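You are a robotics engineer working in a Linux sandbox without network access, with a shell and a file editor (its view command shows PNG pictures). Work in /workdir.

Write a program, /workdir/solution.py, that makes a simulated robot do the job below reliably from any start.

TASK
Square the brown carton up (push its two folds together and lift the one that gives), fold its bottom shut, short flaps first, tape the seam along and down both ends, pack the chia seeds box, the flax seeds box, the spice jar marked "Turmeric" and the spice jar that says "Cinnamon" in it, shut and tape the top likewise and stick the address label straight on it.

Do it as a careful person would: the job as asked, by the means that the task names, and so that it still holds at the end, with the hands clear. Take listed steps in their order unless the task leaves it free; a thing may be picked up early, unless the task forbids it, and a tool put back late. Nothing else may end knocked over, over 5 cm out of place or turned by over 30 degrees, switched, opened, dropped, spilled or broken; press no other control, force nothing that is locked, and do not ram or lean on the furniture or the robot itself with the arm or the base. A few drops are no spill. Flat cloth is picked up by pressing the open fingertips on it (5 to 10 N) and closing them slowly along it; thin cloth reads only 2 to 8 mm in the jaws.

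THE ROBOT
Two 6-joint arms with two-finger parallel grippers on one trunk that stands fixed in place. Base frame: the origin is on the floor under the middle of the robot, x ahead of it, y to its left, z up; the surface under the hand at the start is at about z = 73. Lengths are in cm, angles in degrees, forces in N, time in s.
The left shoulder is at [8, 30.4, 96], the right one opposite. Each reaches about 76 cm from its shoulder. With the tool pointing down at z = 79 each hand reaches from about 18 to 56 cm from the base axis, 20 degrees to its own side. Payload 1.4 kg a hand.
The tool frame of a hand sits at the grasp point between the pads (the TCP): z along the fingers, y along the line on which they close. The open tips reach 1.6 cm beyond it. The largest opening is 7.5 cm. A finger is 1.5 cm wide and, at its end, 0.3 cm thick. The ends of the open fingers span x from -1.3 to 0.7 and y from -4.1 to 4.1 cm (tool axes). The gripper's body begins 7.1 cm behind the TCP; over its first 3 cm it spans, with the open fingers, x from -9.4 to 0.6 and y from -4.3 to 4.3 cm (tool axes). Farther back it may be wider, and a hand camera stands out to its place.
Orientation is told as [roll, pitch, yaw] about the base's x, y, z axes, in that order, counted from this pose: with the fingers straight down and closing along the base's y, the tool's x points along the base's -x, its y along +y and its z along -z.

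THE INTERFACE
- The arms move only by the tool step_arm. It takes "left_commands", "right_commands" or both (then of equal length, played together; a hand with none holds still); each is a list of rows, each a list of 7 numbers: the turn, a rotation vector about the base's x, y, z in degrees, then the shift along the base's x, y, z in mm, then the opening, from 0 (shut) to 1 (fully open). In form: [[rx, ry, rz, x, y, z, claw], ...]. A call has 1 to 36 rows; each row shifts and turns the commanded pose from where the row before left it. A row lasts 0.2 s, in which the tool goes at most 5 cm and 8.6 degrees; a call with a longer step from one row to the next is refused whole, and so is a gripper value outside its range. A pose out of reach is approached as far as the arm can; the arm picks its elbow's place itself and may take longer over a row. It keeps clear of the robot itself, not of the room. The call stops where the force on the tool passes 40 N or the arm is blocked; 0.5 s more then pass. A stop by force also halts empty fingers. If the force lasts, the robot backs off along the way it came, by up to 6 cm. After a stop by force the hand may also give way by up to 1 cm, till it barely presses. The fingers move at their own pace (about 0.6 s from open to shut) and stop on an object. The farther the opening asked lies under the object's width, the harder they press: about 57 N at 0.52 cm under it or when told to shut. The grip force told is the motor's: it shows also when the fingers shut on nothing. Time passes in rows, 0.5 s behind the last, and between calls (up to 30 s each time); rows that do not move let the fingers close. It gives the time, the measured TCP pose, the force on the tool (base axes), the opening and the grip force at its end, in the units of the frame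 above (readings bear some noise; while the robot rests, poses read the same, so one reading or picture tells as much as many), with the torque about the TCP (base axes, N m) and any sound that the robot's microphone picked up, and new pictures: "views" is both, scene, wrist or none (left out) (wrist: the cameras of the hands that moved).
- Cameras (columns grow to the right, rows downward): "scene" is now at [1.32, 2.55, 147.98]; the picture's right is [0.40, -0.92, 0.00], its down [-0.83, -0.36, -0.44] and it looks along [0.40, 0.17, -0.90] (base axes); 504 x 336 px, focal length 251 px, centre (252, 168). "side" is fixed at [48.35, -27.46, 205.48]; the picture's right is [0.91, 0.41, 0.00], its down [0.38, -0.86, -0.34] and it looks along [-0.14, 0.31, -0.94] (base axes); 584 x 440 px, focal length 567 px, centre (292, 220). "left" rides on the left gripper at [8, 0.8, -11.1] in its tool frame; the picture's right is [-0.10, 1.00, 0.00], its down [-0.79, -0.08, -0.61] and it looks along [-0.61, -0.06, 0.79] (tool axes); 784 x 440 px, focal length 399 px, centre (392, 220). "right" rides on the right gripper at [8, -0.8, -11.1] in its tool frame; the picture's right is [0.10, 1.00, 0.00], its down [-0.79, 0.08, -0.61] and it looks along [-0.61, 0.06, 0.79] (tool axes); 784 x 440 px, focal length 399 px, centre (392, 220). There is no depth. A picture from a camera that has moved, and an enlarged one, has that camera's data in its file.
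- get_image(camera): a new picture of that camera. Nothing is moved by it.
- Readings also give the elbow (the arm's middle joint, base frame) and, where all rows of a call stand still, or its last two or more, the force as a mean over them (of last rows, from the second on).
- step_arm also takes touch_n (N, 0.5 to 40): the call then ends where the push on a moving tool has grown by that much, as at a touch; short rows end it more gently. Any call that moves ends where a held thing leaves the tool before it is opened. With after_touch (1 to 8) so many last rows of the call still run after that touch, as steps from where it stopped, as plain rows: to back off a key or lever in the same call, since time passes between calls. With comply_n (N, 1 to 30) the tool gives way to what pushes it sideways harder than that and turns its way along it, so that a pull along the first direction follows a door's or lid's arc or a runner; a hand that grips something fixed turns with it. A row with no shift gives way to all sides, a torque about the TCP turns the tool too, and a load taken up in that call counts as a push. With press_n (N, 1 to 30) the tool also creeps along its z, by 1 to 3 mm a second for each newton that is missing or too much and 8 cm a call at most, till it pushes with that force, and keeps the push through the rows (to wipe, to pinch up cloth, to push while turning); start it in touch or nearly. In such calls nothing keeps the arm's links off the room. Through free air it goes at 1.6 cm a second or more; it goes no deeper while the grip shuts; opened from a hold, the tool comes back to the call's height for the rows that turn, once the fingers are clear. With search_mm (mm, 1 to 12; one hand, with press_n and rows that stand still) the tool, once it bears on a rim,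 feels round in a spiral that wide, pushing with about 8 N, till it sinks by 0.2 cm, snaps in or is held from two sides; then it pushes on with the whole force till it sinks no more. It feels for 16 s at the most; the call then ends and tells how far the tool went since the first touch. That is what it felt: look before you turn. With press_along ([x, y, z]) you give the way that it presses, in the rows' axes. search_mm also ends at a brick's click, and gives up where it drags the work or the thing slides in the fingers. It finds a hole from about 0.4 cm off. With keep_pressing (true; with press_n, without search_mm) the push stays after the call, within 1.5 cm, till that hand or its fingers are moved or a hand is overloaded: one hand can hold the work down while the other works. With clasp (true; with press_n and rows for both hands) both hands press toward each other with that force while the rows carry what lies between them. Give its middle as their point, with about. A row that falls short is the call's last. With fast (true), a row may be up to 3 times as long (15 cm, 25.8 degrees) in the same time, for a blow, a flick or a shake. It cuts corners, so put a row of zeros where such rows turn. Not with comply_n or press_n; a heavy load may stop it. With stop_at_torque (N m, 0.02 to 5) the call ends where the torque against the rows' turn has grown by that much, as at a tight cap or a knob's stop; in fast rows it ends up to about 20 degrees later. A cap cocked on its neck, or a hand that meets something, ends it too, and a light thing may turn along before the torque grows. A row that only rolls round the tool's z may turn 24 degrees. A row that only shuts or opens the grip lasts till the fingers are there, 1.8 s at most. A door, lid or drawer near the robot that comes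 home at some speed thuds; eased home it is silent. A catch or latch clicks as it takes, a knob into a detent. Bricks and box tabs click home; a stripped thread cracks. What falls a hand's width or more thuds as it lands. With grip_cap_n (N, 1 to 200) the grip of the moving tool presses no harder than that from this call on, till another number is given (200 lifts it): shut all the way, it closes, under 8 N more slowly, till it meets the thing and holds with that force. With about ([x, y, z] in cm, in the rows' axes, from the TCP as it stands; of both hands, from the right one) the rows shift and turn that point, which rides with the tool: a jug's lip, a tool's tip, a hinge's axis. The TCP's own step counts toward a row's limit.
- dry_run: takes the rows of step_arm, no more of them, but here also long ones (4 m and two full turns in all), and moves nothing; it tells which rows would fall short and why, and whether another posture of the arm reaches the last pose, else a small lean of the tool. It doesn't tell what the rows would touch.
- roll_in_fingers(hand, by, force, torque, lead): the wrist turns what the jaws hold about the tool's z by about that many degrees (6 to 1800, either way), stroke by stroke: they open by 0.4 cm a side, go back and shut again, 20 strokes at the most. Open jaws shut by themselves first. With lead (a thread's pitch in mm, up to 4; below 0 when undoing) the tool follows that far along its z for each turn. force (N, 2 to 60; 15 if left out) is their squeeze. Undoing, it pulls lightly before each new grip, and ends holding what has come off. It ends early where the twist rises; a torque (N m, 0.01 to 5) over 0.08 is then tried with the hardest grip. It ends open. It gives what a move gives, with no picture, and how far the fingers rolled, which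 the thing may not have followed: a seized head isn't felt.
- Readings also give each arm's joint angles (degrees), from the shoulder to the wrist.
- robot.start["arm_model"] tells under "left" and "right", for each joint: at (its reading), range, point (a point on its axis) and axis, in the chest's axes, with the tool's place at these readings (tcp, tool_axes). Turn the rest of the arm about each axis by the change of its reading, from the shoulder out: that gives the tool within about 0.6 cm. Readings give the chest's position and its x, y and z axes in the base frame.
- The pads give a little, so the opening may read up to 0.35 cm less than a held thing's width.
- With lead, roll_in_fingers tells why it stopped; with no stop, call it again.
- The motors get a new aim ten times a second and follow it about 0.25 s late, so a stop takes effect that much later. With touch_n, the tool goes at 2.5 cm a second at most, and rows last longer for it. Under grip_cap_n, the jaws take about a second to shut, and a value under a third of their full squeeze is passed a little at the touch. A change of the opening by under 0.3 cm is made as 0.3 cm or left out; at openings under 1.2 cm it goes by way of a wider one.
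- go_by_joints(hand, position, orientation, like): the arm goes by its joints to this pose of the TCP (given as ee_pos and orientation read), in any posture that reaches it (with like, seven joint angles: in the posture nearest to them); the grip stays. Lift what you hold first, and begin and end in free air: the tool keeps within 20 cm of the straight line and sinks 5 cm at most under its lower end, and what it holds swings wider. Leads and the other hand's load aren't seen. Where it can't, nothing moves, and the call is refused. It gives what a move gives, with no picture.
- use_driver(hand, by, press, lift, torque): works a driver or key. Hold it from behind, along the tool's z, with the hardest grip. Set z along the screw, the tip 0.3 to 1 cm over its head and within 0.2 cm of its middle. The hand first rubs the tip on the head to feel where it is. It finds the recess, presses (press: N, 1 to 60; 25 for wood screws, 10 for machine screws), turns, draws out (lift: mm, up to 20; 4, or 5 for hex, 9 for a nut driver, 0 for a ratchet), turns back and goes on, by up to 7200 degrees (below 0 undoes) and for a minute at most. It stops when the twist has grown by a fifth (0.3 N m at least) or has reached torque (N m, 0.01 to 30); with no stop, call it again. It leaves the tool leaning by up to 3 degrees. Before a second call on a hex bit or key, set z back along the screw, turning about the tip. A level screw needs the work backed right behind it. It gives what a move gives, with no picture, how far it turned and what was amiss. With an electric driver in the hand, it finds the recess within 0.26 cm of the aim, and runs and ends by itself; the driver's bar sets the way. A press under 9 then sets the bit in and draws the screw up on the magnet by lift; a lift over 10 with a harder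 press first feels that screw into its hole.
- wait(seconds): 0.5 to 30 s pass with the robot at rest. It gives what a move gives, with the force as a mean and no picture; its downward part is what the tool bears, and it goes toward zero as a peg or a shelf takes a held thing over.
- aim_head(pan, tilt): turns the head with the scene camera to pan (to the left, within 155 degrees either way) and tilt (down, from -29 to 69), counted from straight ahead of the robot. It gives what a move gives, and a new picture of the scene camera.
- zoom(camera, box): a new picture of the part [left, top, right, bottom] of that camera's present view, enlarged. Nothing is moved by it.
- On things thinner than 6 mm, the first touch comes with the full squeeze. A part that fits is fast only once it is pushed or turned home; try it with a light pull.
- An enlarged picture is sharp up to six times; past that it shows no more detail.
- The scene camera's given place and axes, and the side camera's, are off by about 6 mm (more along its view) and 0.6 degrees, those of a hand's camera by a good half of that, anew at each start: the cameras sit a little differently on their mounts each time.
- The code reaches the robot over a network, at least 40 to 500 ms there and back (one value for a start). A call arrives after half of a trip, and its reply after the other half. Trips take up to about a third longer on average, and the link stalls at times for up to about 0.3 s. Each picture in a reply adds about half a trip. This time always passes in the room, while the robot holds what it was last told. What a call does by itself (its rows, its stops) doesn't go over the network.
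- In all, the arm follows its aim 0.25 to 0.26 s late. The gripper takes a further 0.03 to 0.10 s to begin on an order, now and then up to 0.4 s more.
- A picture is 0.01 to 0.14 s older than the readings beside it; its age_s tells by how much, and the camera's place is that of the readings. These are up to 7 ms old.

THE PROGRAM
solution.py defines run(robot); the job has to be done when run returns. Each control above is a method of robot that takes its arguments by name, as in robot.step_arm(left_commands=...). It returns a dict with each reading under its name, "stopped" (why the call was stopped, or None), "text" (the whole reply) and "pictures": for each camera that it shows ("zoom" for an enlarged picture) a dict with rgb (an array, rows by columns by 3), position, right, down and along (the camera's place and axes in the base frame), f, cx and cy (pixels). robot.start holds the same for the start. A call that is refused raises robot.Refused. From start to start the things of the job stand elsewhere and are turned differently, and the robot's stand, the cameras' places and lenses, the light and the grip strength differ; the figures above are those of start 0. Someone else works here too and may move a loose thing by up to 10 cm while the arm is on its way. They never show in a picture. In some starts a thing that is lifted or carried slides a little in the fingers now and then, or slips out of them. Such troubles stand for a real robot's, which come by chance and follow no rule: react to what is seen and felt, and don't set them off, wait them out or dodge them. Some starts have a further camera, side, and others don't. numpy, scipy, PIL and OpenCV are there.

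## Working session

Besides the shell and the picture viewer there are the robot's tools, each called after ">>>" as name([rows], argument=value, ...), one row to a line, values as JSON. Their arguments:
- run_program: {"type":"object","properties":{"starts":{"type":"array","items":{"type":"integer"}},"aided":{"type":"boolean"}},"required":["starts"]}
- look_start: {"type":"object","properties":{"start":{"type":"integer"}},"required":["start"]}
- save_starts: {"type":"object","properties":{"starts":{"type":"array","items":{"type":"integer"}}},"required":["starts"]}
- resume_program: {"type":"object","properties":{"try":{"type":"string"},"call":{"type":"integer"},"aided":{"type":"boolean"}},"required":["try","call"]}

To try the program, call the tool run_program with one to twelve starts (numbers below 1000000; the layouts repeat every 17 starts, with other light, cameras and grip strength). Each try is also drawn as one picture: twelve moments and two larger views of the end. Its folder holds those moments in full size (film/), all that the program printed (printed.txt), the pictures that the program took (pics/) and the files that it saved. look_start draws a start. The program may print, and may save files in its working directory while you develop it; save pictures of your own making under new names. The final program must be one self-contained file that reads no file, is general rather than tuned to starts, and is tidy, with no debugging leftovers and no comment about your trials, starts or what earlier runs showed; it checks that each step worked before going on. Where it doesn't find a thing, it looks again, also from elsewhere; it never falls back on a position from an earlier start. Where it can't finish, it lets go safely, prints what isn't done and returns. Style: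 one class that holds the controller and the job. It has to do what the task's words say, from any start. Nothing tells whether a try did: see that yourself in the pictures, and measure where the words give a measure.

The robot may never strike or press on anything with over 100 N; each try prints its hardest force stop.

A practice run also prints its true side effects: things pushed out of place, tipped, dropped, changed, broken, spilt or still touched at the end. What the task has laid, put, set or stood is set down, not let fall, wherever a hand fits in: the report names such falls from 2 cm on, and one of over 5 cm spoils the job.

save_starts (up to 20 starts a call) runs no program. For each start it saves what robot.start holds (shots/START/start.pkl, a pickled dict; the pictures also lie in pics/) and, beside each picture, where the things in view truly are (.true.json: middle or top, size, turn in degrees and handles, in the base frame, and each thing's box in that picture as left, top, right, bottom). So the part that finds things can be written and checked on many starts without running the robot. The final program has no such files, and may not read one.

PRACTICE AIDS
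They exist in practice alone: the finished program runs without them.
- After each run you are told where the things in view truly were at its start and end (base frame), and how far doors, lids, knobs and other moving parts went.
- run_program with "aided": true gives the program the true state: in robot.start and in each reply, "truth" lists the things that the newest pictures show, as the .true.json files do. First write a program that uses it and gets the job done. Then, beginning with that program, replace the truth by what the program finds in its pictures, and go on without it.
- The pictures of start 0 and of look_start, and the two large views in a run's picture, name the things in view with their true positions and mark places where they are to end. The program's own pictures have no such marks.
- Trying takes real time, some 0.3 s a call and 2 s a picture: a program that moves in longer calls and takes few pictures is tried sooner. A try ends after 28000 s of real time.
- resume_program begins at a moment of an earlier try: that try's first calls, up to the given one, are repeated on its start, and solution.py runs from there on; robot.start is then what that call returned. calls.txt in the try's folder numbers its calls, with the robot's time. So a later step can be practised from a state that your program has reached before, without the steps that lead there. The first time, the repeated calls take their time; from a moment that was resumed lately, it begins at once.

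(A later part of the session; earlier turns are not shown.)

>>> run_program(starts=[189,190,191,192,193,194,195,196,197,198,199,200])

```text
start 189: the program ran to its end; ended at 1769 s after 539 calls; force stops 0; side effects: none; picture: runs/119_start189/film.png
truly, at the start (base frame, cm): brown carton middle [40.4, -10.0, 73.2], turned -94.0 degrees; chia seeds box middle [32.5, 17.2, 77.2], turned 21.0 degrees; brown carton inside top [36.2, -9.7, 79.8], turned -94.0 degrees; flax seeds box middle [42.7, 20.3, 77.2], turned 12.0 degrees; spice jar middle [35.2, 9.1, 77.0], turned 27.0 degrees; spice jar middle [45.2, 12.2, 77.0], turned 9.0 degrees; address label middle [34.5, 28.4, 81.0], turned 17.0 degrees; lid middle [35.2, 9.1, 79.9], turned 27.0 degrees; brown carton left bottom flap middle [32.8, -6.9, 73.8], turned to 0.0 degrees (shut 90.0, open 0.0); brown carton front bottom flap middle [32.2, -9.4, 73.2], turned to 0.0 degrees (shut 90.0, open 0.0); lid middle [45.2, 12.2, 79.9], turned 9.0 degrees; label feeder middle [33.4, 32.0, 77.2], turned 17.0 degrees; parcel parts tray middle [36.3, 22.5, 73.4], turned 17.0 degrees; brown carton back bottom flap middle [31.4, -22.4, 74.0], turned to 0.0 degrees (shut 90.0, open 0.0); brown carton left wall middle [40.5, -7.4, 73.8], turned to 2.0 degrees (shut 90.0, open 0.0); brown carton back wall middle [39.5, -22.9, 74.0], turned to 178.0 degrees (shut 90.0, open 0.0)
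truly, at the end (base frame, cm): brown carton middle [52.2, -20.5, 78.0], turned -113.0 degrees; chia seeds box middle [32.5, 17.2, 77.2], turned 21.0 degrees; brown carton inside top [46.1, -17.9, 73.8], turned -113.0 degrees; flax seeds box middle [42.7, 20.3, 77.2], turned 12.0 degrees; spice jar middle [35.2, 9.1, 77.0], turned 27.0 degrees; spice jar middle [45.2, 12.2, 77.0], turned 9.0 degrees; address label middle [34.5, 28.4, 81.0], turned 17.0 degrees; red tape gun middle [38.5, -48.4, 76.4], turned 20.0 degrees; parcel fittings tray middle [37.9, -45.6, 73.4], turned -93.0 degrees; label feeder middle [33.4, 32.0, 77.2], turned 17.0 degrees; brown carton right top flap middle [42.4, -26.3, 85.7], turned to 0.0 degrees (shut 90.0, open 0.0); brown carton right wall middle [42.4, -26.3, 78.0], turned to 89.9 degrees (shut 90.0, open 0.0)
truly, parts that move: brown carton left bottom flap turns from 90 (shut) to 0 (open) degrees: 0 at the start, -0.7 to 107.7 on the way, 89.8 at the end; brown carton front bottom flap turns from 90 (shut) to 0 (open) degrees: 0 at the start, -3.4 to 90.4 on the way, 90.2 at the end; brown carton back bottom flap turns from 90 (shut) to 0 (open) degrees: 0 at the start, -13 to 90.4 on the way, 90.2 at the end; brown carton left wall turns from 90 (shut) to 0 (open) degrees: 2 at the start, 2 to 89.9 on the way, 89.9 at the end; brown carton back wall turns from 90 (shut) to 0 (open) degrees: 178 at the start, 46.5 to 178 on the way, 90.1 at the end; brown carton left top flap turns from 90 (shut) to 0 (open) degrees: 0 at the start, -0.6 to 0 on the way, -0.4 at the end; brown carton front top flap turns from 90 (shut) to 0 (open) degrees: 0 at the start, -0.4 to 1.1 on the way, -0.4 at the end; brown carton back top flap turns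 from 90 (shut) to 0 (open) degrees: 0 at the start, 0 to 1.8 on the way, 0.2 at the end
   TROUBLE could not bring the carton to its place
Gave up: could not bring the carton to its place. Not done: tip the carton over, stand the

start 190: the program ran to its end; ended at 1566 s after 597 calls; force stops 0; side effects: none; picture: runs/119_start190/film.png
truly, at the start (base frame, cm): brown carton middle [47.2, -14.4, 73.2], turned -86.0 degrees; chia seeds box middle [43.1, 16.8, 77.2], turned -76.0 degrees; brown carton inside top [43.0, -14.6, 79.8], turned -86.0 degrees; flax seeds box middle [45.0, 6.3, 77.2], turned -85.0 degrees; spice jar middle [34.7, 15.1, 77.0], turned -70.0 degrees; spice jar middle [36.6, 4.7, 77.0], turned -88.0 degrees; address label middle [53.9, 13.5, 81.0], turned -80.0 degrees; lid middle [34.7, 15.1, 79.9], turned -70.0 degrees; brown carton left bottom flap middle [39.3, -12.3, 73.8], turned to 0.0 degrees (shut 90.0, open 0.0); brown carton front bottom flap middle [39.1, -14.9, 73.2], turned to 0.0 degrees (shut 90.0, open 0.0); lid middle [36.6, 4.7, 79.9], turned -88.0 degrees; brown carton back bottom flap middle [39.9, -27.8, 74.0], turned to 0.0 degrees (shut 90.0, open 0.0); brown carton left wall middle [47.1, -11.9, 73.8], turned to 2.0 degrees (shut 90.0, open 0.0); brown carton back wall middle [48.0, -27.3, 74.0], turned to 178.0 degrees (shut 90.0, open 0.0); brown carton left top flap middle [54.8, -11.4, 73.8], turned to 0.0 degrees (shut 90.0, open 0.0); brown carton front top flap middle [55.3, -13.9, 73.2], turned to 0.0 degrees (shut 90.0, open 0.0)
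truly, at the end (base frame, cm): brown carton middle [51.6, -15.0, 78.0], turned -50.0 degrees; chia seeds box middle [50.6, -20.7, 77.4], turned 38.0 degrees; brown carton inside top [46.5, -19.3, 73.8], turned -50.0 degrees; flax seeds box middle [46.2, -15.5, 77.4], turned 39.0 degrees; spice jar middle [46.0, -23.9, 77.2], turned -179.0 degrees; spice jar middle [41.7, -19.2, 77.2], turned -59.0 degrees; address label middle [48.2, -17.1, 83.0], turned -140.0 degrees; red tape gun middle [48.2, -50.2, 76.4], turned 1.0 degrees; parcel fittings tray middle [48.9, -50.4, 73.4], turned -89.0 degrees; brown carton back wall middle [41.4, -23.6, 78.0], turned to 90.4 degrees (shut 90.0, open 0.0)
truly, parts that move: brown carton left bottom flap turns from 90 (shut) to 0 (open) degrees: 0 at the start, 0 to 103.8 on the way, 89.6 at the end; brown carton front bottom flap turns from 90 (shut) to 0 (open) degrees: 0 at the start, -2.2 to 90.4 on the way, 90 at the end; brown carton back bottom flap turns from 90 (shut) to 0 (open) degrees: 0 at the start, -12.1 to 90.4 on the way, 90 at the end; brown carton left wall turns from 90 (shut) to 0 (open) degrees: 2 at the start, 2 to 131.2 on the way, 89.6 at the end; brown carton back wall turns from 90 (shut) to 0 (open) degrees: 178 at the start, 48.8 to 178 on the way, 90.4 at the end; brown carton left top flap turns from 90 (shut) to 0 (open) degrees: 0 at the start, 0 to 92.8 on the way, 89.9 at the end; brown carton front top flap turns from 90 (shut) to 0 (open) degrees: 0 at the start, -9.9 to 90.4 on the way, 90.2 at the end; brown carton back top flap turns from 90 (shut) to 0 (open) degrees: 0 at the start, 0 to 90.4 on the way, 90.2 at the end
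The carton is packed, taped and labelled.

start 191: the program ran to its end; ended at 1537 s after 596 calls; force stops 0; side effects: none; picture: runs/119_start191/film.png
truly, at the start (base frame, cm): brown carton middle [51.7, -6.3, 73.2], turned -82.0 degrees; chia seeds box middle [52.4, 25.7, 77.2], turned -93.0 degrees; brown carton inside top [47.5, -6.9, 79.8], turned -82.0 degrees; flax seeds box middle [51.0, 15.1, 77.2], turned -102.0 degrees; spice jar middle [44.0, 26.6, 77.0], turned -87.0 degrees; spice jar middle [42.6, 16.2, 77.0], turned -105.0 degrees; address label middle [61.7, 19.2, 81.0], turned -97.0 degrees; brown carton left bottom flap middle [43.7, -4.9, 73.8], turned to 0.0 degrees (shut 90.0, open 0.0); brown carton front bottom flap middle [43.7, -7.5, 73.2], turned to 0.0 degrees (shut 90.0, open 0.0); lid middle [42.6, 16.2, 79.9], turned -105.0 degrees; brown carton back bottom flap middle [45.5, -20.3, 74.0], turned to 0.0 degrees (shut 90.0, open 0.0); brown carton left wall middle [51.4, -3.8, 73.8], turned to 2.0 degrees (shut 90.0, open 0.0); lid middle [44.0, 26.6, 79.9], turned -87.0 degrees; brown carton back wall middle [53.5, -19.2, 74.0], turned to 178.0 degrees (shut 90.0, open 0.0); brown carton left top flap middle [59.0, -2.7, 73.8], turned to 0.0 degrees (shut 90.0, open 0.0); brown carton front top flap middle [59.8, -5.2, 73.2], turned to 0.0 degrees (shut 90.0, open 0.0)
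truly, at the end (base frame, cm): brown carton middle [52.3, -14.5, 78.0], turned -49.0 degrees; chia seeds box middle [51.7, -19.9, 77.4], turned 41.0 degrees; brown carton inside top [47.3, -18.9, 73.8], turned -49.0 degrees; flax seeds box middle [47.0, -15.1, 77.4], turned 41.0 degrees; spice jar middle [46.9, -23.6, 77.2], turned -93.0 degrees; spice jar middle [42.8, -18.8, 77.2], turned -49.0 degrees; address label middle [49.2, -16.6, 83.0], turned -138.0 degrees; brown carton back wall middle [42.3, -23.4, 78.0], turned to 90.3 degrees (shut 90.0, open 0.0); parcel fittings tray middle [54.4, -44.2, 73.4], turned -89.0 degrees; red tape gun middle [54.4, -43.8, 76.4], turned 2.0 degrees; brown carton back top flap middle [44.8, -21.2, 82.8], turned to 90.2 degrees (shut 90.0, open 0.0)
truly, parts that move: brown carton left bottom flap turns from 90 (shut) to 0 (open) degrees: 0 at the start, 0 to 107.3 on the way, 89.6 at the end; brown carton front bottom flap turns from 90 (shut) to 0 (open) degrees: 0 at the start, -2.7 to 90.4 on the way, 90 at the end; brown carton back bottom flap turns from 90 (shut) to 0 (open) degrees: 0 at the start, -13.1 to 90.4 on the way, 90 at the end; brown carton left wall turns from 90 (shut) to 0 (open) degrees: 2 at the start, 2 to 90.1 on the way, 89.7 at the end; brown carton back wall turns from 90 (shut) to 0 (open) degrees: 178 at the start, 46.2 to 178 on the way, 90.3 at the end; brown carton left top flap turns from 90 (shut) to 0 (open) degrees: 0 at the start, 0 to 99.9 on the way, 89.9 at the end; brown carton front top flap turns from 90 (shut) to 0 (open) degrees: 0 at the start, -8.6 to 90.4 on the way, 90.2 at the end; brown carton right bottom flap turns from 90 (shut) to 0 (open) degrees: -0 at the start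, -1 to 106.7 on the way, 89.8 at the end
The carton is packed, taped and labelled.

start 192: the program ran to its end; ended at 1514 s after 565 calls; force stops 0; side effects: none; picture: runs/119_start192/film.png
truly, at the start (base frame, cm): brown carton middle [34.4, -13.4, 73.2], turned -92.0 degrees; chia seeds box middle [36.9, 15.4, 77.2], turned -87.0 degrees; brown carton inside top [30.2, -13.3, 79.8], turned -92.0 degrees; flax seeds box middle [36.7, 4.7, 77.2], turned -96.0 degrees; spice jar middle [28.4, 15.4, 77.0], turned -81.0 degrees; spice jar middle [28.2, 4.9, 77.0], turned -99.0 degrees; address label middle [46.9, 10.0, 81.0], turned -91.0 degrees; lid middle [28.4, 15.4, 79.9], turned -81.0 degrees; lid middle [28.2, 4.9, 79.9], turned -99.0 degrees; parcel parts tray middle [40.8, 10.1, 73.4], turned -91.0 degrees; brown carton left wall middle [34.5, -10.9, 73.8], turned to 2.0 degrees (shut 90.0, open 0.0); brown carton left bottom flap middle [26.7, -10.7, 73.8], turned to 0.0 degrees (shut 90.0, open 0.0); label feeder middle [50.7, 10.0, 77.2], turned -91.0 degrees; brown carton front bottom flap middle [26.3, -13.2, 73.2], turned to 0.0 degrees (shut 90.0, open 0.0); brown carton left top flap middle [42.2, -11.1, 73.8], turned to 0.0 degrees (shut 90.0, open 0.0); brown carton back wall middle [34.1, -26.4, 74.0], turned to 178.0 degrees (shut 90.0, open 0.0)
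truly, at the end (base frame, cm): brown carton middle [51.8, -15.0, 78.0], turned -49.0 degrees; chia seeds box middle [50.7, -20.1, 77.4], turned -140.0 degrees; flax seeds box middle [46.5, -15.5, 77.4], turned 41.0 degrees; spice jar middle [46.2, -24.3, 77.2], turned 1.0 degrees; spice jar middle [42.2, -18.6, 77.2], turned -118.0 degrees; address label middle [48.8, -17.2, 83.0], turned -139.0 degrees; red tape gun middle [39.3, -48.1, 76.4], turned -3.0 degrees; parcel fittings tray middle [39.4, -48.6, 73.4], turned -93.0 degrees; brown carton back wall middle [41.8, -23.8, 78.0], turned to 90.4 degrees (shut 90.0, open 0.0); brown carton back top flap middle [44.3, -21.7, 82.8], turned to 90.2 degrees (shut 90.0, open 0.0); lid middle [46.2, -24.3, 80.2], turned 1.0 degrees
truly, parts that move: brown carton left wall turns from 90 (shut) to 0 (open) degrees: 2 at the start, 2 to 126.9 on the way, 89.6 at the end; brown carton left bottom flap turns from 90 (shut) to 0 (open) degrees: 0 at the start, -0.1 to 109.7 on the way, 89.6 at the end; brown carton front bottom flap turns from 90 (shut) to 0 (open) degrees: 0 at the start, -1.1 to 90.4 on the way, 90 at the end; brown carton left top flap turns from 90 (shut) to 0 (open) degrees: 0 at the start, 0 to 99.9 on the way, 89.9 at the end; brown carton back wall turns from 90 (shut) to 0 (open) degrees: 178 at the start, 45 to 178 on the way, 90.4 at the end; brown carton back bottom flap turns from 90 (shut) to 0 (open) degrees: 0 at the start, -13.1 to 90.4 on the way, 90 at the end; brown carton front top flap turns from 90 (shut) to 0 (open) degrees: 0 at the start, -10.6 to 90.4 on the way, 90.2 at the end; brown carton back top flap turns from 90 (shut) to 0 (open) degrees: 0 at the start, 0 to 90.4 on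 the way, 90.2 at the end
The carton is packed, taped and labelled.

start 193: the program ran to its end; ended at 1602 s after 587 calls; force stops 0; side effects: none; picture: runs/119_start193/film.png
truly, at the start (base frame, cm): brown carton middle [44.8, -28.2, 73.2], turned 29.0 degrees; chia seeds box middle [45.8, 25.5, 77.2], turned -154.0 degrees; brown carton inside top [46.8, -31.9, 79.8], turned 29.0 degrees; flax seeds box middle [35.9, 21.4, 77.2], turned -163.0 degrees; spice jar middle [42.4, 33.2, 77.0], turned -148.0 degrees; spice jar middle [32.7, 29.3, 77.0], turned -166.0 degrees; address label middle [44.8, 14.1, 81.0], turned -158.0 degrees; lid middle [32.7, 29.3, 79.9], turned -166.0 degrees; lid middle [42.4, 33.2, 79.9], turned -148.0 degrees; brown carton left top flap middle [38.9, -22.6, 73.8], turned to 0.0 degrees (shut 90.0, open 0.0); brown carton front top flap middle [40.9, -21.0, 73.2], turned to 0.0 degrees (shut 90.0, open 0.0); label feeder middle [46.3, 10.6, 77.2], turned -158.0 degrees; brown carton left wall middle [42.6, -29.4, 73.8], turned to 2.0 degrees (shut 90.0, open 0.0); brown carton back top flap middle [52.3, -14.8, 74.0], turned to 0.0 degrees (shut 90.0, open 0.0); brown carton right top flap middle [54.7, -13.9, 73.4], turned to -0.0 degrees (shut 90.0, open 0.0); parcel parts tray middle [42.5, 19.8, 73.4], turned -158.0 degrees
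truly, at the end (base frame, cm): brown carton middle [51.9, -15.0, 78.0], turned -48.0 degrees; chia seeds box middle [51.0, -20.5, 77.4], turned -138.0 degrees; brown carton inside top [46.9, -19.4, 73.8], turned -48.0 degrees; flax seeds box middle [46.5, -15.6, 77.4], turned -138.0 degrees; spice jar middle [46.7, -24.4, 77.2], turned -106.0 degrees; spice jar middle [42.6, -19.2, 77.2], turned -136.0 degrees; address label middle [49.0, -17.3, 83.0], turned -137.0 degrees; red tape gun middle [44.1, -57.1, 76.4], turned -8.0 degrees; parcel fittings tray middle [44.5, -57.5, 73.4], turned -98.0 degrees; brown carton back wall middle [41.9, -24.0, 78.0], turned to 90.4 degrees (shut 90.0, open 0.0); brown carton back top flap middle [44.4, -21.8, 82.8], turned to 90.2 degrees (shut 90.0, open 0.0); lid middle [46.7, -24.3, 80.2], turned -106.0 degrees
truly, parts that move: brown carton left top flap turns from 90 (shut) to 0 (open) degrees: 0 at the start, 0 to 99.9 on the way, 89.9 at the end; brown carton front top flap turns from 90 (shut) to 0 (open) degrees: 0 at the start, -10.4 to 90.4 on the way, 90.2 at the end; brown carton left wall turns from 90 (shut) to 0 (open) degrees: 2 at the start, 2 to 135 on the way, 89.6 at the end; brown carton back top flap turns from 90 (shut) to 0 (open) degrees: 0 at the start, 0 to 90.4 on the way, 90.2 at the end; brown carton right top flap turns from 90 (shut) to 0 (open) degrees: -0 at the start, -0 to 100.1 on the way, 89.9 at the end; brown carton back wall turns from 90 (shut) to 0 (open) degrees: 178 at the start, 45 to 178 on the way, 90.4 at the end; brown carton left bottom flap turns from 90 (shut) to 0 (open) degrees: 0 at the start, -0.6 to 109.9 on the way, 89.6 at the end; brown carton front bottom flap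 turns from 90 (shut) to 0 (open) degrees: 0 at the start, 0 to 90.4 on the way, 90 at the end
The carton is packed, taped and labelled.

start 194: the program ran to its end; ended at 1641 s after 583 calls; force stops 0; side effects: none; picture: runs/119_start194/film.png
truly, at the start (base frame, cm): brown carton middle [34.3, -18.7, 73.2], turned -83.0 degrees; chia seeds box middle [34.0, 18.4, 77.2], turned -86.0 degrees; brown carton inside top [30.1, -19.2, 79.8], turned -83.0 degrees; flax seeds box middle [34.1, 7.7, 77.2], turned -95.0 degrees; spice jar middle [25.5, 18.2, 77.0], turned -80.0 degrees; spice jar middle [25.6, 7.7, 77.0], turned -98.0 degrees; address label middle [44.1, 13.3, 81.0], turned -90.0 degrees; brown carton left wall middle [34.0, -16.2, 73.8], turned to 2.0 degrees (shut 90.0, open 0.0); brown carton left bottom flap middle [26.3, -17.2, 73.8], turned to 0.0 degrees (shut 90.0, open 0.0); brown carton front bottom flap middle [26.2, -19.7, 73.2], turned to 0.0 degrees (shut 90.0, open 0.0); brown carton left top flap middle [41.7, -15.3, 73.8], turned to 0.0 degrees (shut 90.0, open 0.0); lid middle [25.6, 7.7, 79.9], turned -98.0 degrees; brown carton front top flap middle [42.4, -17.7, 73.2], turned to 0.0 degrees (shut 90.0, open 0.0); lid middle [25.5, 18.2, 79.9], turned -80.0 degrees; brown carton back wall middle [35.9, -31.6, 74.0], turned to 178.0 degrees (shut 90.0, open 0.0); brown carton back bottom flap middle [27.8, -32.6, 74.0], turned to 0.0 degrees (shut 90.0, open 0.0)
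truly, at the end (base frame, cm): brown carton middle [52.1, -14.5, 78.0], turned -49.0 degrees; chia seeds box middle [50.9, -20.0, 77.4], turned 41.0 degrees; flax seeds box middle [46.6, -14.9, 77.4], turned 41.0 degrees; spice jar middle [46.8, -23.8, 77.2], turned 36.0 degrees; spice jar middle [42.5, -18.7, 77.2], turned -132.0 degrees; address label middle [49.1, -16.5, 83.0], turned -141.0 degrees; red tape gun middle [38.4, -56.4, 76.4], turned -1.0 degrees; parcel fittings tray middle [38.6, -56.3, 73.4], turned -90.0 degrees; brown carton back wall middle [42.1, -23.4, 78.0], turned to 90.6 degrees (shut 90.0, open 0.0)
truly, parts that move: brown carton left wall turns from 90 (shut) to 0 (open) degrees: 2 at the start, 2 to 135 on the way, 89.4 at the end; brown carton left bottom flap turns from 90 (shut) to 0 (open) degrees: 0 at the start, -0.4 to 109.8 on the way, 89.6 at the end; brown carton front bottom flap turns from 90 (shut) to 0 (open) degrees: 0 at the start, -0.5 to 90.4 on the way, 90 at the end; brown carton left top flap turns from 90 (shut) to 0 (open) degrees: 0 at the start, 0 to 99.9 on the way, 89.9 at the end; brown carton front top flap turns from 90 (shut) to 0 (open) degrees: 0 at the start, -10.1 to 90.4 on the way, 90.2 at the end; brown carton back wall turns from 90 (shut) to 0 (open) degrees: 178 at the start, 45 to 178 on the way, 90.6 at the end; brown carton back bottom flap turns from 90 (shut) to 0 (open) degrees: 0 at the start, -13.3 to 90.4 on the way, 90 at the end; brown carton back top flap turns from 90 (shut) to 0 (open) degrees: 0 at the start, -0.6 to 90.4 on the way, 90.2 at the end
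The carton is packed, taped and labelled.

start 195: the program ran to its end; ended at 1008 s after 370 calls; force stops 0; side effects: none; picture: runs/119_start195/film.png
truly, at the start (base frame, cm): brown carton middle [35.7, -22.0, 73.2], turned -91.0 degrees; chia seeds box middle [35.7, 9.2, 77.2], turned -81.0 degrees; brown carton inside top [31.5, -22.0, 79.8], turned -91.0 degrees; flax seeds box middle [36.6, -1.5, 77.2], turned -90.0 degrees; spice jar middle [27.2, 8.2, 77.0], turned -75.0 degrees; spice jar middle [28.2, -2.2, 77.0], turned -93.0 degrees; address label middle [46.2, 4.9, 81.0], turned -85.0 degrees; lid middle [27.2, 8.2, 79.9], turned -75.0 degrees; lid middle [28.2, -2.2, 79.9], turned -93.0 degrees; brown carton left wall middle [35.7, -19.5, 73.8], turned to 2.0 degrees (shut 90.0, open 0.0); brown carton left bottom flap middle [28.0, -19.4, 73.8], turned to 0.0 degrees (shut 90.0, open 0.0); brown carton front bottom flap middle [27.5, -21.9, 73.2], turned to 0.0 degrees (shut 90.0, open 0.0); parcel parts tray middle [40.1, 4.4, 73.4], turned -85.0 degrees; brown carton left top flap middle [43.4, -19.6, 73.8], turned to 0.0 degrees (shut 90.0, open 0.0); brown carton back wall middle [35.5, -35.0, 74.0], turned to 178.0 degrees (shut 90.0, open 0.0); brown carton back bottom flap middle [27.4, -34.9, 74.0], turned to 0.0 degrees (shut 90.0, open 0.0)
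truly, at the end (base frame, cm): brown carton middle [36.9, -18.9, 82.5], turned -109.0 degrees; chia seeds box middle [35.7, 9.2, 77.2], turned -81.0 degrees; brown carton inside top [38.7, -11.2, 82.9], turned -109.0 degrees; flax seeds box middle [36.6, -1.5, 77.2], turned -90.0 degrees; spice jar middle [27.2, 8.2, 77.0], turned -75.0 degrees; spice jar middle [28.2, -2.2, 77.0], turned -93.0 degrees; address label middle [46.2, 4.9, 81.0], turned -85.0 degrees; red tape gun middle [38.5, -64.7, 76.4], turned 5.0 degrees; parcel fittings tray middle [38.0, -64.1, 73.4], turned -90.0 degrees; brown carton front top flap middle [42.7, -24.6, 82.2], turned to 2.4 degrees (shut 90.0, open 0.0); brown carton right top flap middle [46.9, -20.3, 91.8], turned to -0.7 degrees (shut 90.0, open 0.0)
truly, parts that move: brown carton left wall turns from 90 (shut) to 0 (open) degrees: 2 at the start, 2 to 135 on the way, 89.7 at the end; brown carton left bottom flap turns from 90 (shut) to 0 (open) degrees: 0 at the start, 0 to 109.9 on the way, 89.9 at the end; brown carton front bottom flap turns from 90 (shut) to 0 (open) degrees: 0 at the start, -0.6 to 90.4 on the way, 90.3 at the end; brown carton left top flap turns from 90 (shut) to 0 (open) degrees: 0 at the start, 0 to 2 on the way, 2 at the end; brown carton back wall turns from 90 (shut) to 0 (open) degrees: 178 at the start, 45 to 178 on the way, 90.3 at the end; brown carton back bottom flap turns from 90 (shut) to 0 (open) degrees: 0 at the start, -13.7 to 90.4 on the way, 90.3 at the end; brown carton front top flap turns from 90 (shut) to 0 (open) degrees: 0 at the start, -0.4 to 2.6 on the way, 2.4 at the end; brown carton back top flap turns from 90 (shut) to 0 (open) degrees: 0 at the start, 0 to 20.1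 on the way, 2.9 at the end
   TROUBLE did not get hold of the flap
   TROUBLE lost sight of the carton
Gave up: lost sight of the carton. Not done: stand the carton upright, pack the chia seeds

start 196: the program ran to its end; ended at 1543 s after 578 calls; force stops 0; side effects: none; picture: runs/119_start196/film.png
truly, at the start (base frame, cm): brown carton middle [42.8, -20.7, 73.2], turned -42.0 degrees; chia seeds box middle [34.0, 11.9, 77.2], turned 4.0 degrees; brown carton inside top [40.0, -23.8, 79.8], turned -42.0 degrees; flax seeds box middle [44.7, 11.9, 77.2], turned -5.0 degrees; spice jar middle [34.3, 3.4, 77.0], turned 10.0 degrees; spice jar middle [44.8, 3.4, 77.0], turned -8.0 degrees; address label middle [39.2, 22.0, 81.0], turned 0.0 degrees; lid middle [34.3, 3.4, 79.9], turned 10.0 degrees; lid middle [44.8, 3.4, 79.9], turned -8.0 degrees; parcel parts tray middle [39.2, 15.9, 73.4], turned 0.0 degrees; label feeder middle [39.1, 25.8, 77.2], turned 0.0 degrees; brown carton left wall middle [41.0, -19.0, 73.8], turned to 2.0 degrees (shut 90.0, open 0.0); brown carton left bottom flap middle [35.7, -24.7, 73.8], turned to 0.0 degrees (shut 90.0, open 0.0); brown carton left top flap middle [46.2, -13.3, 73.8], turned to 0.0 degrees (shut 90.0, open 0.0); brown carton front bottom flap middle [37.3, -26.7, 73.2], turned to 0.0 degrees (shut 90.0, open 0.0); brown carton front top flap middle [48.3, -14.7, 73.2], turned to 0.0 degrees (shut 90.0, open 0.0)
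truly, at the end (base frame, cm): brown carton middle [51.8, -15.1, 78.0], turned -51.0 degrees; chia seeds box middle [51.2, -19.6, 77.4], turned 42.0 degrees; brown carton inside top [46.7, -19.3, 73.8], turned -51.0 degrees; flax seeds box middle [46.6, -15.3, 77.4], turned 40.0 degrees; spice jar middle [46.3, -24.2, 77.2], turned 67.0 degrees; spice jar middle [42.8, -20.0, 77.1], turned 50.0 degrees; address label middle [49.0, -17.1, 83.0], turned -140.0 degrees; red tape gun middle [43.3, -55.6, 76.4], turned 2.0 degrees; parcel fittings tray middle [43.2, -56.3, 73.4], turned -88.0 degrees; label feeder middle [39.1, 25.8, 77.2], turned 0.0 degrees; brown carton back wall middle [41.5, -23.6, 78.0], turned to 90.4 degrees (shut 90.0, open 0.0)
truly, parts that move: brown carton left wall turns from 90 (shut) to 0 (open) degrees: 2 at the start, 2 to 135 on the way, 89.6 at the end; brown carton left bottom flap turns from 90 (shut) to 0 (open) degrees: 0 at the start, -0.5 to 108.3 on the way, 89.6 at the end; brown carton left top flap turns from 90 (shut) to 0 (open) degrees: 0 at the start, 0 to 99.9 on the way, 89.9 at the end; brown carton front bottom flap turns from 90 (shut) to 0 (open) degrees: 0 at the start, -0.9 to 90.4 on the way, 90 at the end; brown carton front top flap turns from 90 (shut) to 0 (open) degrees: 0 at the start, -9.3 to 90.4 on the way, 90.2 at the end; brown carton back wall turns from 90 (shut) to 0 (open) degrees: 178 at the start, 45 to 178 on the way, 90.4 at the end; brown carton back bottom flap turns from 90 (shut) to 0 (open) degrees: 0 at the start, -10.1 to 90.4 on the way, 90 at the end; brown carton back top flap turns from 90 (shut) to 0 (open) degrees: 0 at the start, 0 to 90.4 on the way, 90.2 at the end
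The carton is packed, taped and labelled.

start 197: the program ran to its end; ended at 1549 s after 569 calls; force stops 0; side effects: none; picture: runs/119_start197/film.png
truly, at the start (base frame, cm): chia seeds box middle [41.2, 14.2, 77.2], turned -85.0 degrees; brown carton inside top [36.4, -19.4, 79.8], turned -105.0 degrees; flax seeds box middle [41.4, 3.5, 77.2], turned -94.0 degrees; spice jar middle [32.7, 13.8, 77.0], turned -79.0 degrees; spice jar middle [32.9, 3.3, 77.0], turned -97.0 degrees; address label middle [51.4, 9.2, 81.0], turned -89.0 degrees; brown carton left bottom flap middle [33.6, -16.0, 73.8], turned to 0.0 degrees (shut 90.0, open 0.0); brown carton front bottom flap middle [32.6, -18.3, 73.2], turned to 0.0 degrees (shut 90.0, open 0.0); lid middle [32.9, 3.3, 79.9], turned -97.0 degrees; brown carton left wall middle [41.1, -18.1, 73.8], turned to 2.0 degrees (shut 90.0, open 0.0); brown carton back bottom flap middle [29.1, -30.9, 74.0], turned to 0.0 degrees (shut 90.0, open 0.0); brown carton back wall middle [37.0, -33.0, 74.0], turned to 178.0 degrees (shut 90.0, open 0.0); brown carton left top flap middle [48.6, -20.2, 73.8], turned to 0.0 degrees (shut 90.0, open 0.0); brown carton front top flap middle [48.3, -22.7, 73.2], turned to 0.0 degrees (shut 90.0, open 0.0); lid middle [32.7, 13.8, 79.9], turned -79.0 degrees; brown carton back top flap middle [44.8, -35.2, 74.0], turned to 0.0 degrees (shut 90.0, open 0.0)
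truly, at the end (base frame, cm): brown carton middle [51.9, -15.6, 78.0], turned -52.0 degrees; chia seeds box middle [50.7, -20.9, 77.4], turned -142.0 degrees; brown carton inside top [46.7, -19.7, 73.8], turned -52.0 degrees; flax seeds box middle [46.6, -16.0, 77.4], turned 38.0 degrees; spice jar middle [46.1, -24.7, 77.2], turned 154.0 degrees; spice jar middle [42.4, -19.3, 77.2], turned -103.0 degrees; address label middle [48.6, -17.5, 83.0], turned -142.0 degrees; red tape gun middle [43.8, -58.5, 76.4], turned 2.0 degrees; parcel fittings tray middle [44.2, -58.5, 73.4], turned -88.0 degrees; brown carton back wall middle [41.5, -23.9, 78.0], turned to 90.5 degrees (shut 90.0, open 0.0); brown carton back top flap middle [44.1, -21.9, 82.8], turned to 90.2 degrees (shut 90.0, open 0.0); lid middle [46.1, -24.7, 80.2], turned 154.0 degrees
truly, parts that move: brown carton left bottom flap turns from 90 (shut) to 0 (open) degrees: 0 at the start, 0 to 108.7 on the way, 89.6 at the end; brown carton front bottom flap turns from 90 (shut) to 0 (open) degrees: 0 at the start, 0 to 90.4 on the way, 90 at the end; brown carton left wall turns from 90 (shut) to 0 (open) degrees: 2 at the start, 2 to 135 on the way, 89.5 at the end; brown carton back bottom flap turns from 90 (shut) to 0 (open) degrees: 0 at the start, -13.6 to 90.4 on the way, 90 at the end; brown carton back wall turns from 90 (shut) to 0 (open) degrees: 178 at the start, 45 to 178 on the way, 90.5 at the end; brown carton left top flap turns from 90 (shut) to 0 (open) degrees: 0 at the start, 0 to 99.9 on the way, 89.9 at the end; brown carton front top flap turns from 90 (shut) to 0 (open) degrees: 0 at the start, -8.5 to 90.4 on the way, 90.2 at the end; brown carton back top flap turns from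 90 (shut) to 0 (open) degrees: 0 at the start, 0 to 90.4 on the way, 90.2 at the end
The carton is packed, taped and labelled.

start 198: the program ran to its end; ended at 1560 s after 599 calls; force stops 0; side effects: none; picture: runs/119_start198/film.png
truly, at the start (base frame, cm): brown carton middle [41.4, -8.6, 73.2], turned -72.0 degrees; chia seeds box middle [46.1, 31.5, 77.2], turned -137.0 degrees; brown carton inside top [37.4, -9.9, 79.8], turned -72.0 degrees; flax seeds box middle [37.8, 24.7, 77.2], turned -146.0 degrees; spice jar middle [40.5, 37.9, 77.0], turned -131.0 degrees; spice jar middle [32.4, 31.3, 77.0], turned -149.0 degrees; address label middle [48.4, 20.4, 81.0], turned -141.0 degrees; brown carton left bottom flap middle [33.2, -8.5, 73.8], turned to 0.0 degrees (shut 90.0, open 0.0); brown carton front bottom flap middle [33.6, -11.0, 73.2], turned to 0.0 degrees (shut 90.0, open 0.0); brown carton left wall middle [40.6, -6.2, 73.8], turned to 2.0 degrees (shut 90.0, open 0.0); lid middle [32.4, 31.3, 79.9], turned -149.0 degrees; lid middle [40.5, 37.9, 79.9], turned -131.0 degrees; brown carton left top flap middle [48.0, -3.8, 73.8], turned to 0.0 degrees (shut 90.0, open 0.0); brown carton back bottom flap middle [37.5, -23.4, 74.0], turned to 0.0 degrees (shut 90.0, open 0.0); brown carton front top flap middle [49.1, -6.1, 73.2], turned to 0.0 degrees (shut 90.0, open 0.0); brown carton back wall middle [45.3, -21.0, 74.0], turned to 178.0 degrees (shut 90.0, open 0.0)
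truly, at the end (base frame, cm): brown carton middle [52.2, -14.8, 78.0], turned -49.0 degrees; chia seeds box middle [51.4, -20.4, 77.4], turned -139.0 degrees; brown carton inside top [47.2, -19.2, 73.8], turned -49.0 degrees; flax seeds box middle [46.7, -15.2, 77.4], turned -140.0 degrees; spice jar middle [47.3, -23.7, 77.2], turned -105.0 degrees; spice jar middle [42.9, -18.9, 77.2], turned -125.0 degrees; address label middle [49.4, -17.0, 83.0], turned -138.0 degrees; red tape gun middle [44.7, -46.2, 76.4], turned 2.0 degrees; parcel fittings tray middle [44.4, -46.3, 73.4], turned -88.0 degrees; brown carton back wall middle [42.2, -23.6, 78.0], turned to 90.4 degrees (shut 90.0, open 0.0); brown carton back top flap middle [44.7, -21.4, 82.8], turned to 90.2 degrees (shut 90.0, open 0.0)
truly, parts that move: brown carton left bottom flap turns from 90 (shut) to 0 (open) degrees: 0 at the start, -0.6 to 105.9 on the way, 89.6 at the end; brown carton front bottom flap turns from 90 (shut) to 0 (open) degrees: 0 at the start, -1.5 to 90.4 on the way, 90 at the end; brown carton left wall turns from 90 (shut) to 0 (open) degrees: 2 at the start, 2 to 131.2 on the way, 89.6 at the end; brown carton left top flap turns from 90 (shut) to 0 (open) degrees: 0 at the start, 0 to 100.1 on the way, 89.9 at the end; brown carton back bottom flap turns from 90 (shut) to 0 (open) degrees: 0 at the start, -14 to 90.4 on the way, 90 at the end; brown carton front top flap turns from 90 (shut) to 0 (open) degrees: 0 at the start, -10.1 to 90.4 on the way, 90.2 at the end; brown carton back wall turns from 90 (shut) to 0 (open) degrees: 178 at the start, 46.7 to 178 on the way, 90.4 at the end; brown carton back top flap turns from 90 (shut) to 0 (open) degrees: 0 at the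 start, -0.4 to 90.4 on the way, 90.2 at the end
The carton is packed, taped and labelled.

start 199: the program ran to its end; ended at 1532 s after 581 calls; force stops 0; side effects: none; picture: runs/119_start199/film.png
truly, at the start (base frame, cm): brown carton middle [40.8, -10.3, 73.2], turned 5.0 degrees; chia seeds box middle [40.4, 27.9, 77.2], turned -20.0 degrees; brown carton inside top [41.2, -14.5, 79.8], turned 5.0 degrees; flax seeds box middle [50.2, 23.5, 77.2], turned -29.0 degrees; spice jar middle [37.2, 20.0, 77.0], turned -14.0 degrees; spice jar middle [46.8, 15.8, 77.0], turned -32.0 degrees; address label middle [49.3, 35.0, 81.0], turned -24.0 degrees; lid middle [37.2, 20.0, 79.9], turned -14.0 degrees; lid middle [46.8, 15.8, 79.9], turned -32.0 degrees; brown carton left top flap middle [37.7, -2.8, 73.8], turned to 0.0 degrees (shut 90.0, open 0.0); brown carton left wall middle [38.3, -10.5, 73.8], turned to 2.0 degrees (shut 90.0, open 0.0); brown carton front top flap middle [40.1, -2.2, 73.2], turned to 0.0 degrees (shut 90.0, open 0.0); parcel parts tray middle [46.8, 29.4, 73.4], turned -24.0 degrees; brown carton left bottom flap middle [39.0, -18.3, 73.8], turned to 0.0 degrees (shut 90.0, open 0.0); brown carton front bottom flap middle [41.5, -18.4, 73.2], turned to 0.0 degrees (shut 90.0, open 0.0); label feeder middle [50.8, 38.5, 77.2], turned -24.0 degrees
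truly, at the end (base frame, cm): brown carton middle [52.1, -14.0, 78.0], turned -48.0 degrees; chia seeds box middle [51.1, -19.3, 77.4], turned 42.0 degrees; brown carton inside top [47.1, -18.4, 73.8], turned -48.0 degrees; flax seeds box middle [47.0, -14.2, 77.4], turned 41.0 degrees; spice jar middle [46.9, -23.2, 77.2], turned 42.0 degrees; spice jar middle [42.4, -18.3, 77.2], turned 25.0 degrees; address label middle [49.0, -16.1, 83.0], turned -138.0 degrees; red tape gun middle [43.3, -47.0, 76.4], turned 3.0 degrees; parcel fittings tray middle [43.1, -47.3, 73.4], turned -87.0 degrees; label feeder middle [50.8, 38.4, 77.2], turned -24.0 degrees; brown carton back wall middle [42.1, -22.9, 78.0], turned to 90.6 degrees (shut 90.0, open 0.0)
truly, parts that move: brown carton left top flap turns from 90 (shut) to 0 (open) degrees: 0 at the start, 0 to 99.9 on the way, 89.9 at the end; brown carton left wall turns from 90 (shut) to 0 (open) degrees: 2 at the start, 2 to 131.1 on the way, 89.4 at the end; brown carton front top flap turns from 90 (shut) to 0 (open) degrees: 0 at the start, -11 to 90.4 on the way, 90.2 at the end; brown carton left bottom flap turns from 90 (shut) to 0 (open) degrees: 0 at the start, -0.7 to 105 on the way, 89.6 at the end; brown carton front bottom flap turns from 90 (shut) to 0 (open) degrees: 0 at the start, -2.5 to 90.4 on the way, 90 at the end; brown carton back top flap turns from 90 (shut) to 0 (open) degrees: 0 at the start, 0 to 90.4 on the way, 90.2 at the end; brown carton back wall turns from 90 (shut) to 0 (open) degrees: 178 at the start, 47 to 178 on the way, 90.6 at the end; brown carton back bottom flap turns from 90 (shut) to 0 (open) degrees: 0 at the start, -13.6 to 90.4 on the way, 90 at the end
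The carton is packed, taped and labelled.

start 200: the program ran to its end; ended at 1504 s after 556 calls; force stops 0; side effects: none; picture: runs/119_start200/film.png
truly, at the start (base frame, cm): brown carton middle [51.3, -6.9, 73.2], turned -70.0 degrees; chia seeds box middle [55.8, 38.9, 77.2], turned -172.0 degrees; brown carton inside top [47.3, -8.3, 79.8], turned -70.0 degrees; flax seeds box middle [45.1, 38.1, 77.2], turned 179.0 degrees; spice jar middle [55.0, 47.3, 77.0], turned -166.0 degrees; spice jar middle [44.5, 46.6, 77.0], turned 176.0 degrees; address label middle [51.3, 28.4, 81.0], turned -176.0 degrees; brown carton left bottom flap middle [43.1, -7.1, 73.8], turned to 0.0 degrees (shut 90.0, open 0.0); brown carton front bottom flap middle [43.6, -9.6, 73.2], turned to 0.0 degrees (shut 90.0, open 0.0); lid middle [44.5, 46.6, 79.9], turned 176.0 degrees; brown carton left wall middle [50.4, -4.5, 73.8], turned to 2.0 degrees (shut 90.0, open 0.0); brown carton back bottom flap middle [48.0, -21.8, 74.0], turned to 0.0 degrees (shut 90.0, open 0.0); brown carton left top flap middle [57.7, -1.9, 73.8], turned to 0.0 degrees (shut 90.0, open 0.0); label feeder middle [51.6, 24.6, 77.2], turned -176.0 degrees; brown carton front top flap middle [58.9, -4.1, 73.2], turned to 0.0 degrees (shut 90.0, open 0.0); lid middle [55.0, 47.3, 79.9], turned -166.0 degrees
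truly, at the end (base frame, cm): brown carton middle [52.3, -14.2, 78.0], turned -48.0 degrees; chia seeds box middle [51.5, -19.5, 77.4], turned -140.0 degrees; brown carton inside top [47.3, -18.6, 73.8], turned -48.0 degrees; flax seeds box middle [47.2, -14.3, 77.4], turned -138.0 degrees; spice jar middle [46.8, -23.2, 77.2], turned 111.0 degrees; spice jar middle [43.0, -18.6, 77.2], turned 176.0 degrees; address label middle [49.6, -16.4, 83.0], turned -137.0 degrees; parcel fittings tray middle [49.3, -45.1, 73.4], turned -86.0 degrees; red tape gun middle [49.4, -45.1, 76.4], turned 5.0 degrees; brown carton back wall middle [42.4, -23.2, 78.0], turned to 90.5 degrees (shut 90.0, open 0.0)
truly, parts that move: brown carton left bottom flap turns from 90 (shut) to 0 (open) degrees: 0 at the start, -0.1 to 107.9 on the way, 89.6 at the end; brown carton front bottom flap turns from 90 (shut) to 0 (open) degrees: 0 at the start, -2.3 to 90.4 on the way, 90 at the end; brown carton left wall turns from 90 (shut) to 0 (open) degrees: 2 at the start, 2 to 134.1 on the way, 89.5 at the end; brown carton back bottom flap turns from 90 (shut) to 0 (open) degrees: 0 at the start, -13.3 to 90.4 on the way, 90 at the end; brown carton left top flap turns from 90 (shut) to 0 (open) degrees: 0 at the start, 0 to 100.1 on the way, 89.9 at the end; brown carton front top flap turns from 90 (shut) to 0 (open) degrees: 0 at the start, -10.8 to 90.4 on the way, 90.2 at the end; brown carton back wall turns from 90 (shut) to 0 (open) degrees: 178 at the start, 45.9 to 178 on the way, 90.5 at the end; brown carton right bottom flap turns from 90 (shut) to 0 (open) degrees: -0 at the start, -2.2 to 109 on the way, 89.8 at the end
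The carton is packed, taped and labelled.
```

```bash
cd /workdir; sed -n '/05tapebott/,$p' runs/119_start189/log.txt | grep -v -E "found|confirm|overlap" | cut -c1-130 | head -24; echo; sed -n '/05tapebott/,$p' runs/119_start195/log.txt | grep -v -E "found" | cut -c1-130 | head -24; grep -h "stepped off right" runs/119*/log.txt | cut -c22- | tr '\n' ' '; grep -h "twist" runs/119*/log.txt | tr '\n' ' '; cat > /tmp/v2.py <<'E'
from S import *
ims=[np.array(Image.open(sorted(glob.glob(f'runs/119_start{s}/film/*'))[-1]).convert('RGB')) for s in (189,195)]
print(ims[0].shape); sheet(ims,2,min(1,700/ims[0].shape[1]))
E
./py /tmp/v2.py
```

```text
[279] 05tapebott t=835 real=872 cpu=57
  m q=0.81 at [ 50.1 -18.   79.8] yaw -99.2 skew 90 up [ 0.  0.  0. -0.] [289]  
  SEARCH q=1.19 at [ 45.2 -19.   84.3] yaw -116.7 skew 93 up [90. 90. 90. 90.] [296]  
  m q=1.13 at [ 45.6 -18.2  84.3] yaw -113.9 skew 89 up [90. 90. 90. 90.] [303]  
  m q=1.00 at [ 45.2 -17.7  84.3] yaw -108.5 skew 87 up [90. 90. 90. 90.] [310]  
  SEARCH q=1.20 at [ 45.2 -18.8  84.3] yaw -116.8 skew 93 up [90. 90. 90. 90.] [314]  
  m q=1.15 at [ 45.6 -18.2  84.3] yaw -114.5 skew 90 up [90. 90. 90. 90.] [321]  
  m q=1.02 at [ 45.2 -17.8  84.3] yaw -109.0 skew 87 up [90. 90. 90. 90.] [328]  
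  SEARCH q=1.21 at [ 45.2 -18.7  84.3] yaw -117.0 skew 93 up [90. 90. 90. 90.] [332]  
  m q=1.14 at [ 45.6 -18.1  84.3] yaw -114.6 skew 89 up [90. 90. 90. 90.] [339]  
[339] in ['lay_over', 'place_carton']
   TROUBLE could not bring the carton to its place
  SEARCH q=1.20 at [ 45.2 -18.8  84.3] yaw -117.1 skew 93 up [90. 90. 90. 90.] [352]  
  m q=1.08 at [ 45.4 -18.   84.3] yaw -112.1 skew 89 up [90. 90. 90. 90.] [359]  
  m q=0.99 at [ 45.1 -17.6  84.3] yaw -108.3 skew 87 up [90. 90. 90. 90.] [366]  
  SEARCH q=1.20 at [ 45.1 -18.9  84.3] yaw -117.7 skew 94 up [90. 90. 90. 90.] [370]  
  m q=1.15 at [ 45.8 -18.1  84.3] yaw -113.4 skew 90 up [90. 90. 90. 90.] [377]  
  m q=1.13 at [ 45.8 -18.   84.3] yaw -112.8 skew 89 up [90. 90. 90. 90.] [384]  
  m q=1.12 at [ 45.8 -18.   84.3] yaw -112.4 skew 89 up [90. 90. 90. 90.] [391]  
[391] in ['lay_over', 'place_carton']
   TROUBLE could not bring the carton to its place
  SEARCH q=1.19 at [ 45.5 -18.7  84.3] yaw -116.5 skew 94 up [90. 90. 90. 90.] [404]  
  m q=1.15 at [ 45.7 -18.1  84.3] yaw -113.4 skew 90 up [90. 90. 90. 90.] [411]  
  m q=1.12 at [ 45.8 -18.   84.3] yaw -112.4 skew 89 up [90. 90. 90. 90.] [418]  

[276] 05tapebott t=794 real=819 cpu=56
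   confirm carton 0.26 650
   overlap 0.91061443
  m q=0.59 at [ 50.  -15.3  79.8] yaw -83.8 skew 90 up [-0.  0. -0. -0.] [286]  
  SEARCH q=1.22 at [ 53.6 -17.4  79.8] yaw -93.8 skew 90 up [-0.  0. -0. -0.] [292]  
[292] 06tipover t=840 real=865 cpu=62
   confirm carton 0.27 648
   overlap 0.89469916
  m q=1.25 at [ 49.6 -18.6  79.8] yaw -98.7 skew 90 up [-0.  0. -0. -0.] [299]  
   confirm carton 0.13 571
   overlap 0.4683182
[309] in ['set_upright', 'stand_up', 'take_flap']
   TROUBLE did not get hold of the flap
  SEARCH q=0.77 at [ 50.8 -15.6  79.8] yaw -44.0 skew 90 up [-0.  0. -0. -0.] [323]  
   TROUBLE lost sight of the carton
  SEARCH q=0.77 at [ 50.7 -15.6  79.8] yaw -44.1 skew 90 up [ 0.  0. -0. -0.] [337]  
   TROUBLE lost sight of the carton
  SEARCH q=0.78 at [ 50.7 -15.6  79.8] yaw -43.8 skew 90 up [-0.  0. -0. -0.] [351]  
   TROUBLE lost sight of the carton
  SEARCH q=0.77 at [ 50.7 -15.7  79.8] yaw -44.0 skew 90 up [-0.  0. -0.  0.] [365]  
   TROUBLE lost sight of the carton
Gave up: lost sight of the carton. Not done: stand the carton upright, pack the chia seeds box, pack the flax seeds box, pack the 
[1.31 1.31 0.23] [1.4  0.37] [1.29 1.3  0.34] [1.22 0.43] [1.21 1.22 0.24] [1.13 1.13 0.27] [1.15 1.15 0.22] [1.55 0.38] [1.17 0.23] [1.23 0.43] [1.31 0.96 0.2 ] [1.29 1.29 0.2 ]    twist -0.47    twist 0.07    twist 0.64    twist 1.74    twist -1.77    twist 0.83    twist 0.15    twist 0.67    twist 0.52    twist 0.31 (400, 640, 3)
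```

View /workdir/view/a.png

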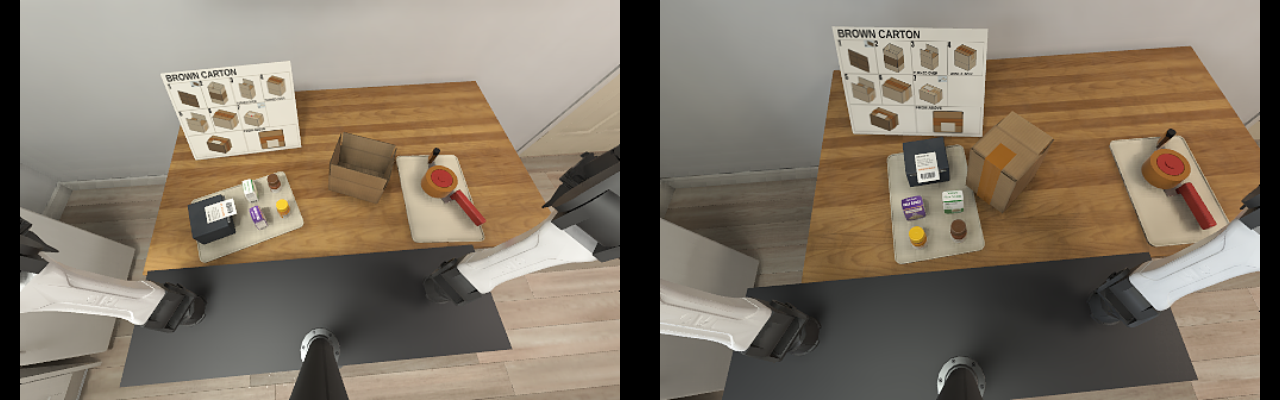

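```bash
cd /workdir && sed -n 276,310p runs/119_start195/calls.txt | tr '\n' ';'; echo; sed -n 279,290p runs/119_start189/calls.txt | tr '\n' ';'; sed -n '/04foldlong/,/SEARCH/p' runs/119_start189/log.txt | tail -8 | cut -c1-120; cat > /tmp/v2.py <<'E'
from S import *
from tools.data import pic
def zooms(run, lo, hi):
    c=[l.split()[-1] for l in open(f'runs/{run}/calls.txt')]
    return [n for n in range(lo,hi+1) if c[n-1]=='zoom' and (n==len(c) or c[n]!='zoom')]
ims=[]
for run,lo,hi in (('119_start195',277,308),('119_start189',279,290)):
    for n in zooms(run,lo,hi):
        a=pic(run,n); ims.append(label(cv2.resize(a,(480,int(480*a.shape[0]/a.shape[1])))[:340],f'{run[-3:]}:{n}'))
sheet(ims,3)
E
./py /tmp/v2.py
```

```text
276 795.8 s zoom;277 804.2 s step_arm;278 805.5 s step_arm;279 810.2 s step_arm;280 810.4 s zoom;281 813.4 s step_arm;282 815.1 s step_arm;283 819.8 s step_arm;284 824.6 s step_arm;285 827.5 s step_arm;286 827.7 s zoom;287 836.5 s step_arm;288 840.5 s step_arm;289 840.7 s zoom;290 841.0 s zoom;291 841.4 s zoom;292 841.7 s zoom;293 853.5 s step_arm;294 857.7 s step_arm;295 857.9 s zoom;296 864.3 s step_arm;297 871.8 s step_arm;298 875.5 s step_arm;299 875.8 s zoom;300 877.4 s dry_run;301 878.7 s step_arm;302 885.7 s step_arm;303 892.5 s step_arm;304 892.6 s zoom;305 895.6 s step_arm;306 898.2 s step_arm;307 899.3 s step_arm;308 900.8 s step_arm;309 902.9 s step_arm;310 904.0 s step_arm;
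279 836.7 s zoom;280 844.2 s step_arm;281 845.9 s step_arm;282 850.5 s step_arm;283 850.8 s zoom;284 854.0 s step_arm;285 855.8 s step_arm;286 860.7 s step_arm;287 865.5 s step_arm;288 868.5 s step_arm;289 868.8 s zoom;290 875.3 s step_arm;   roll [-13.25   0.21   3.91] 
  m q=1.19 at [ 46.9 -19.   84.3] yaw -48.4 skew 89 up [89. 86. 89. 89.] [278]  
   tape [-1.32 -0.52 -1.37 -0.55]
[279] 05tapebott t=835 real=872 cpu=57
   confirm carton 0.30 739
   overlap 0.893237
  m q=0.81 at [ 50.1 -18.   79.8] yaw -99.2 skew 90 up [ 0.  0.  0. -0.] [289]  
  SEARCH q=1.19 at [ 45.2 -19.   84.3] yaw -116.7 skew 93 up [90. 90. 90. 90.] [296]  /workdir/S.py:49: RuntimeWarning: invalid value encountered in cast
  im*=min(1.6,235/np.percentile(im,99.5)); p=dict(T[0],rgb=im.clip(0,255).astype(np.uint8),cx=cx,cy=cy)
```

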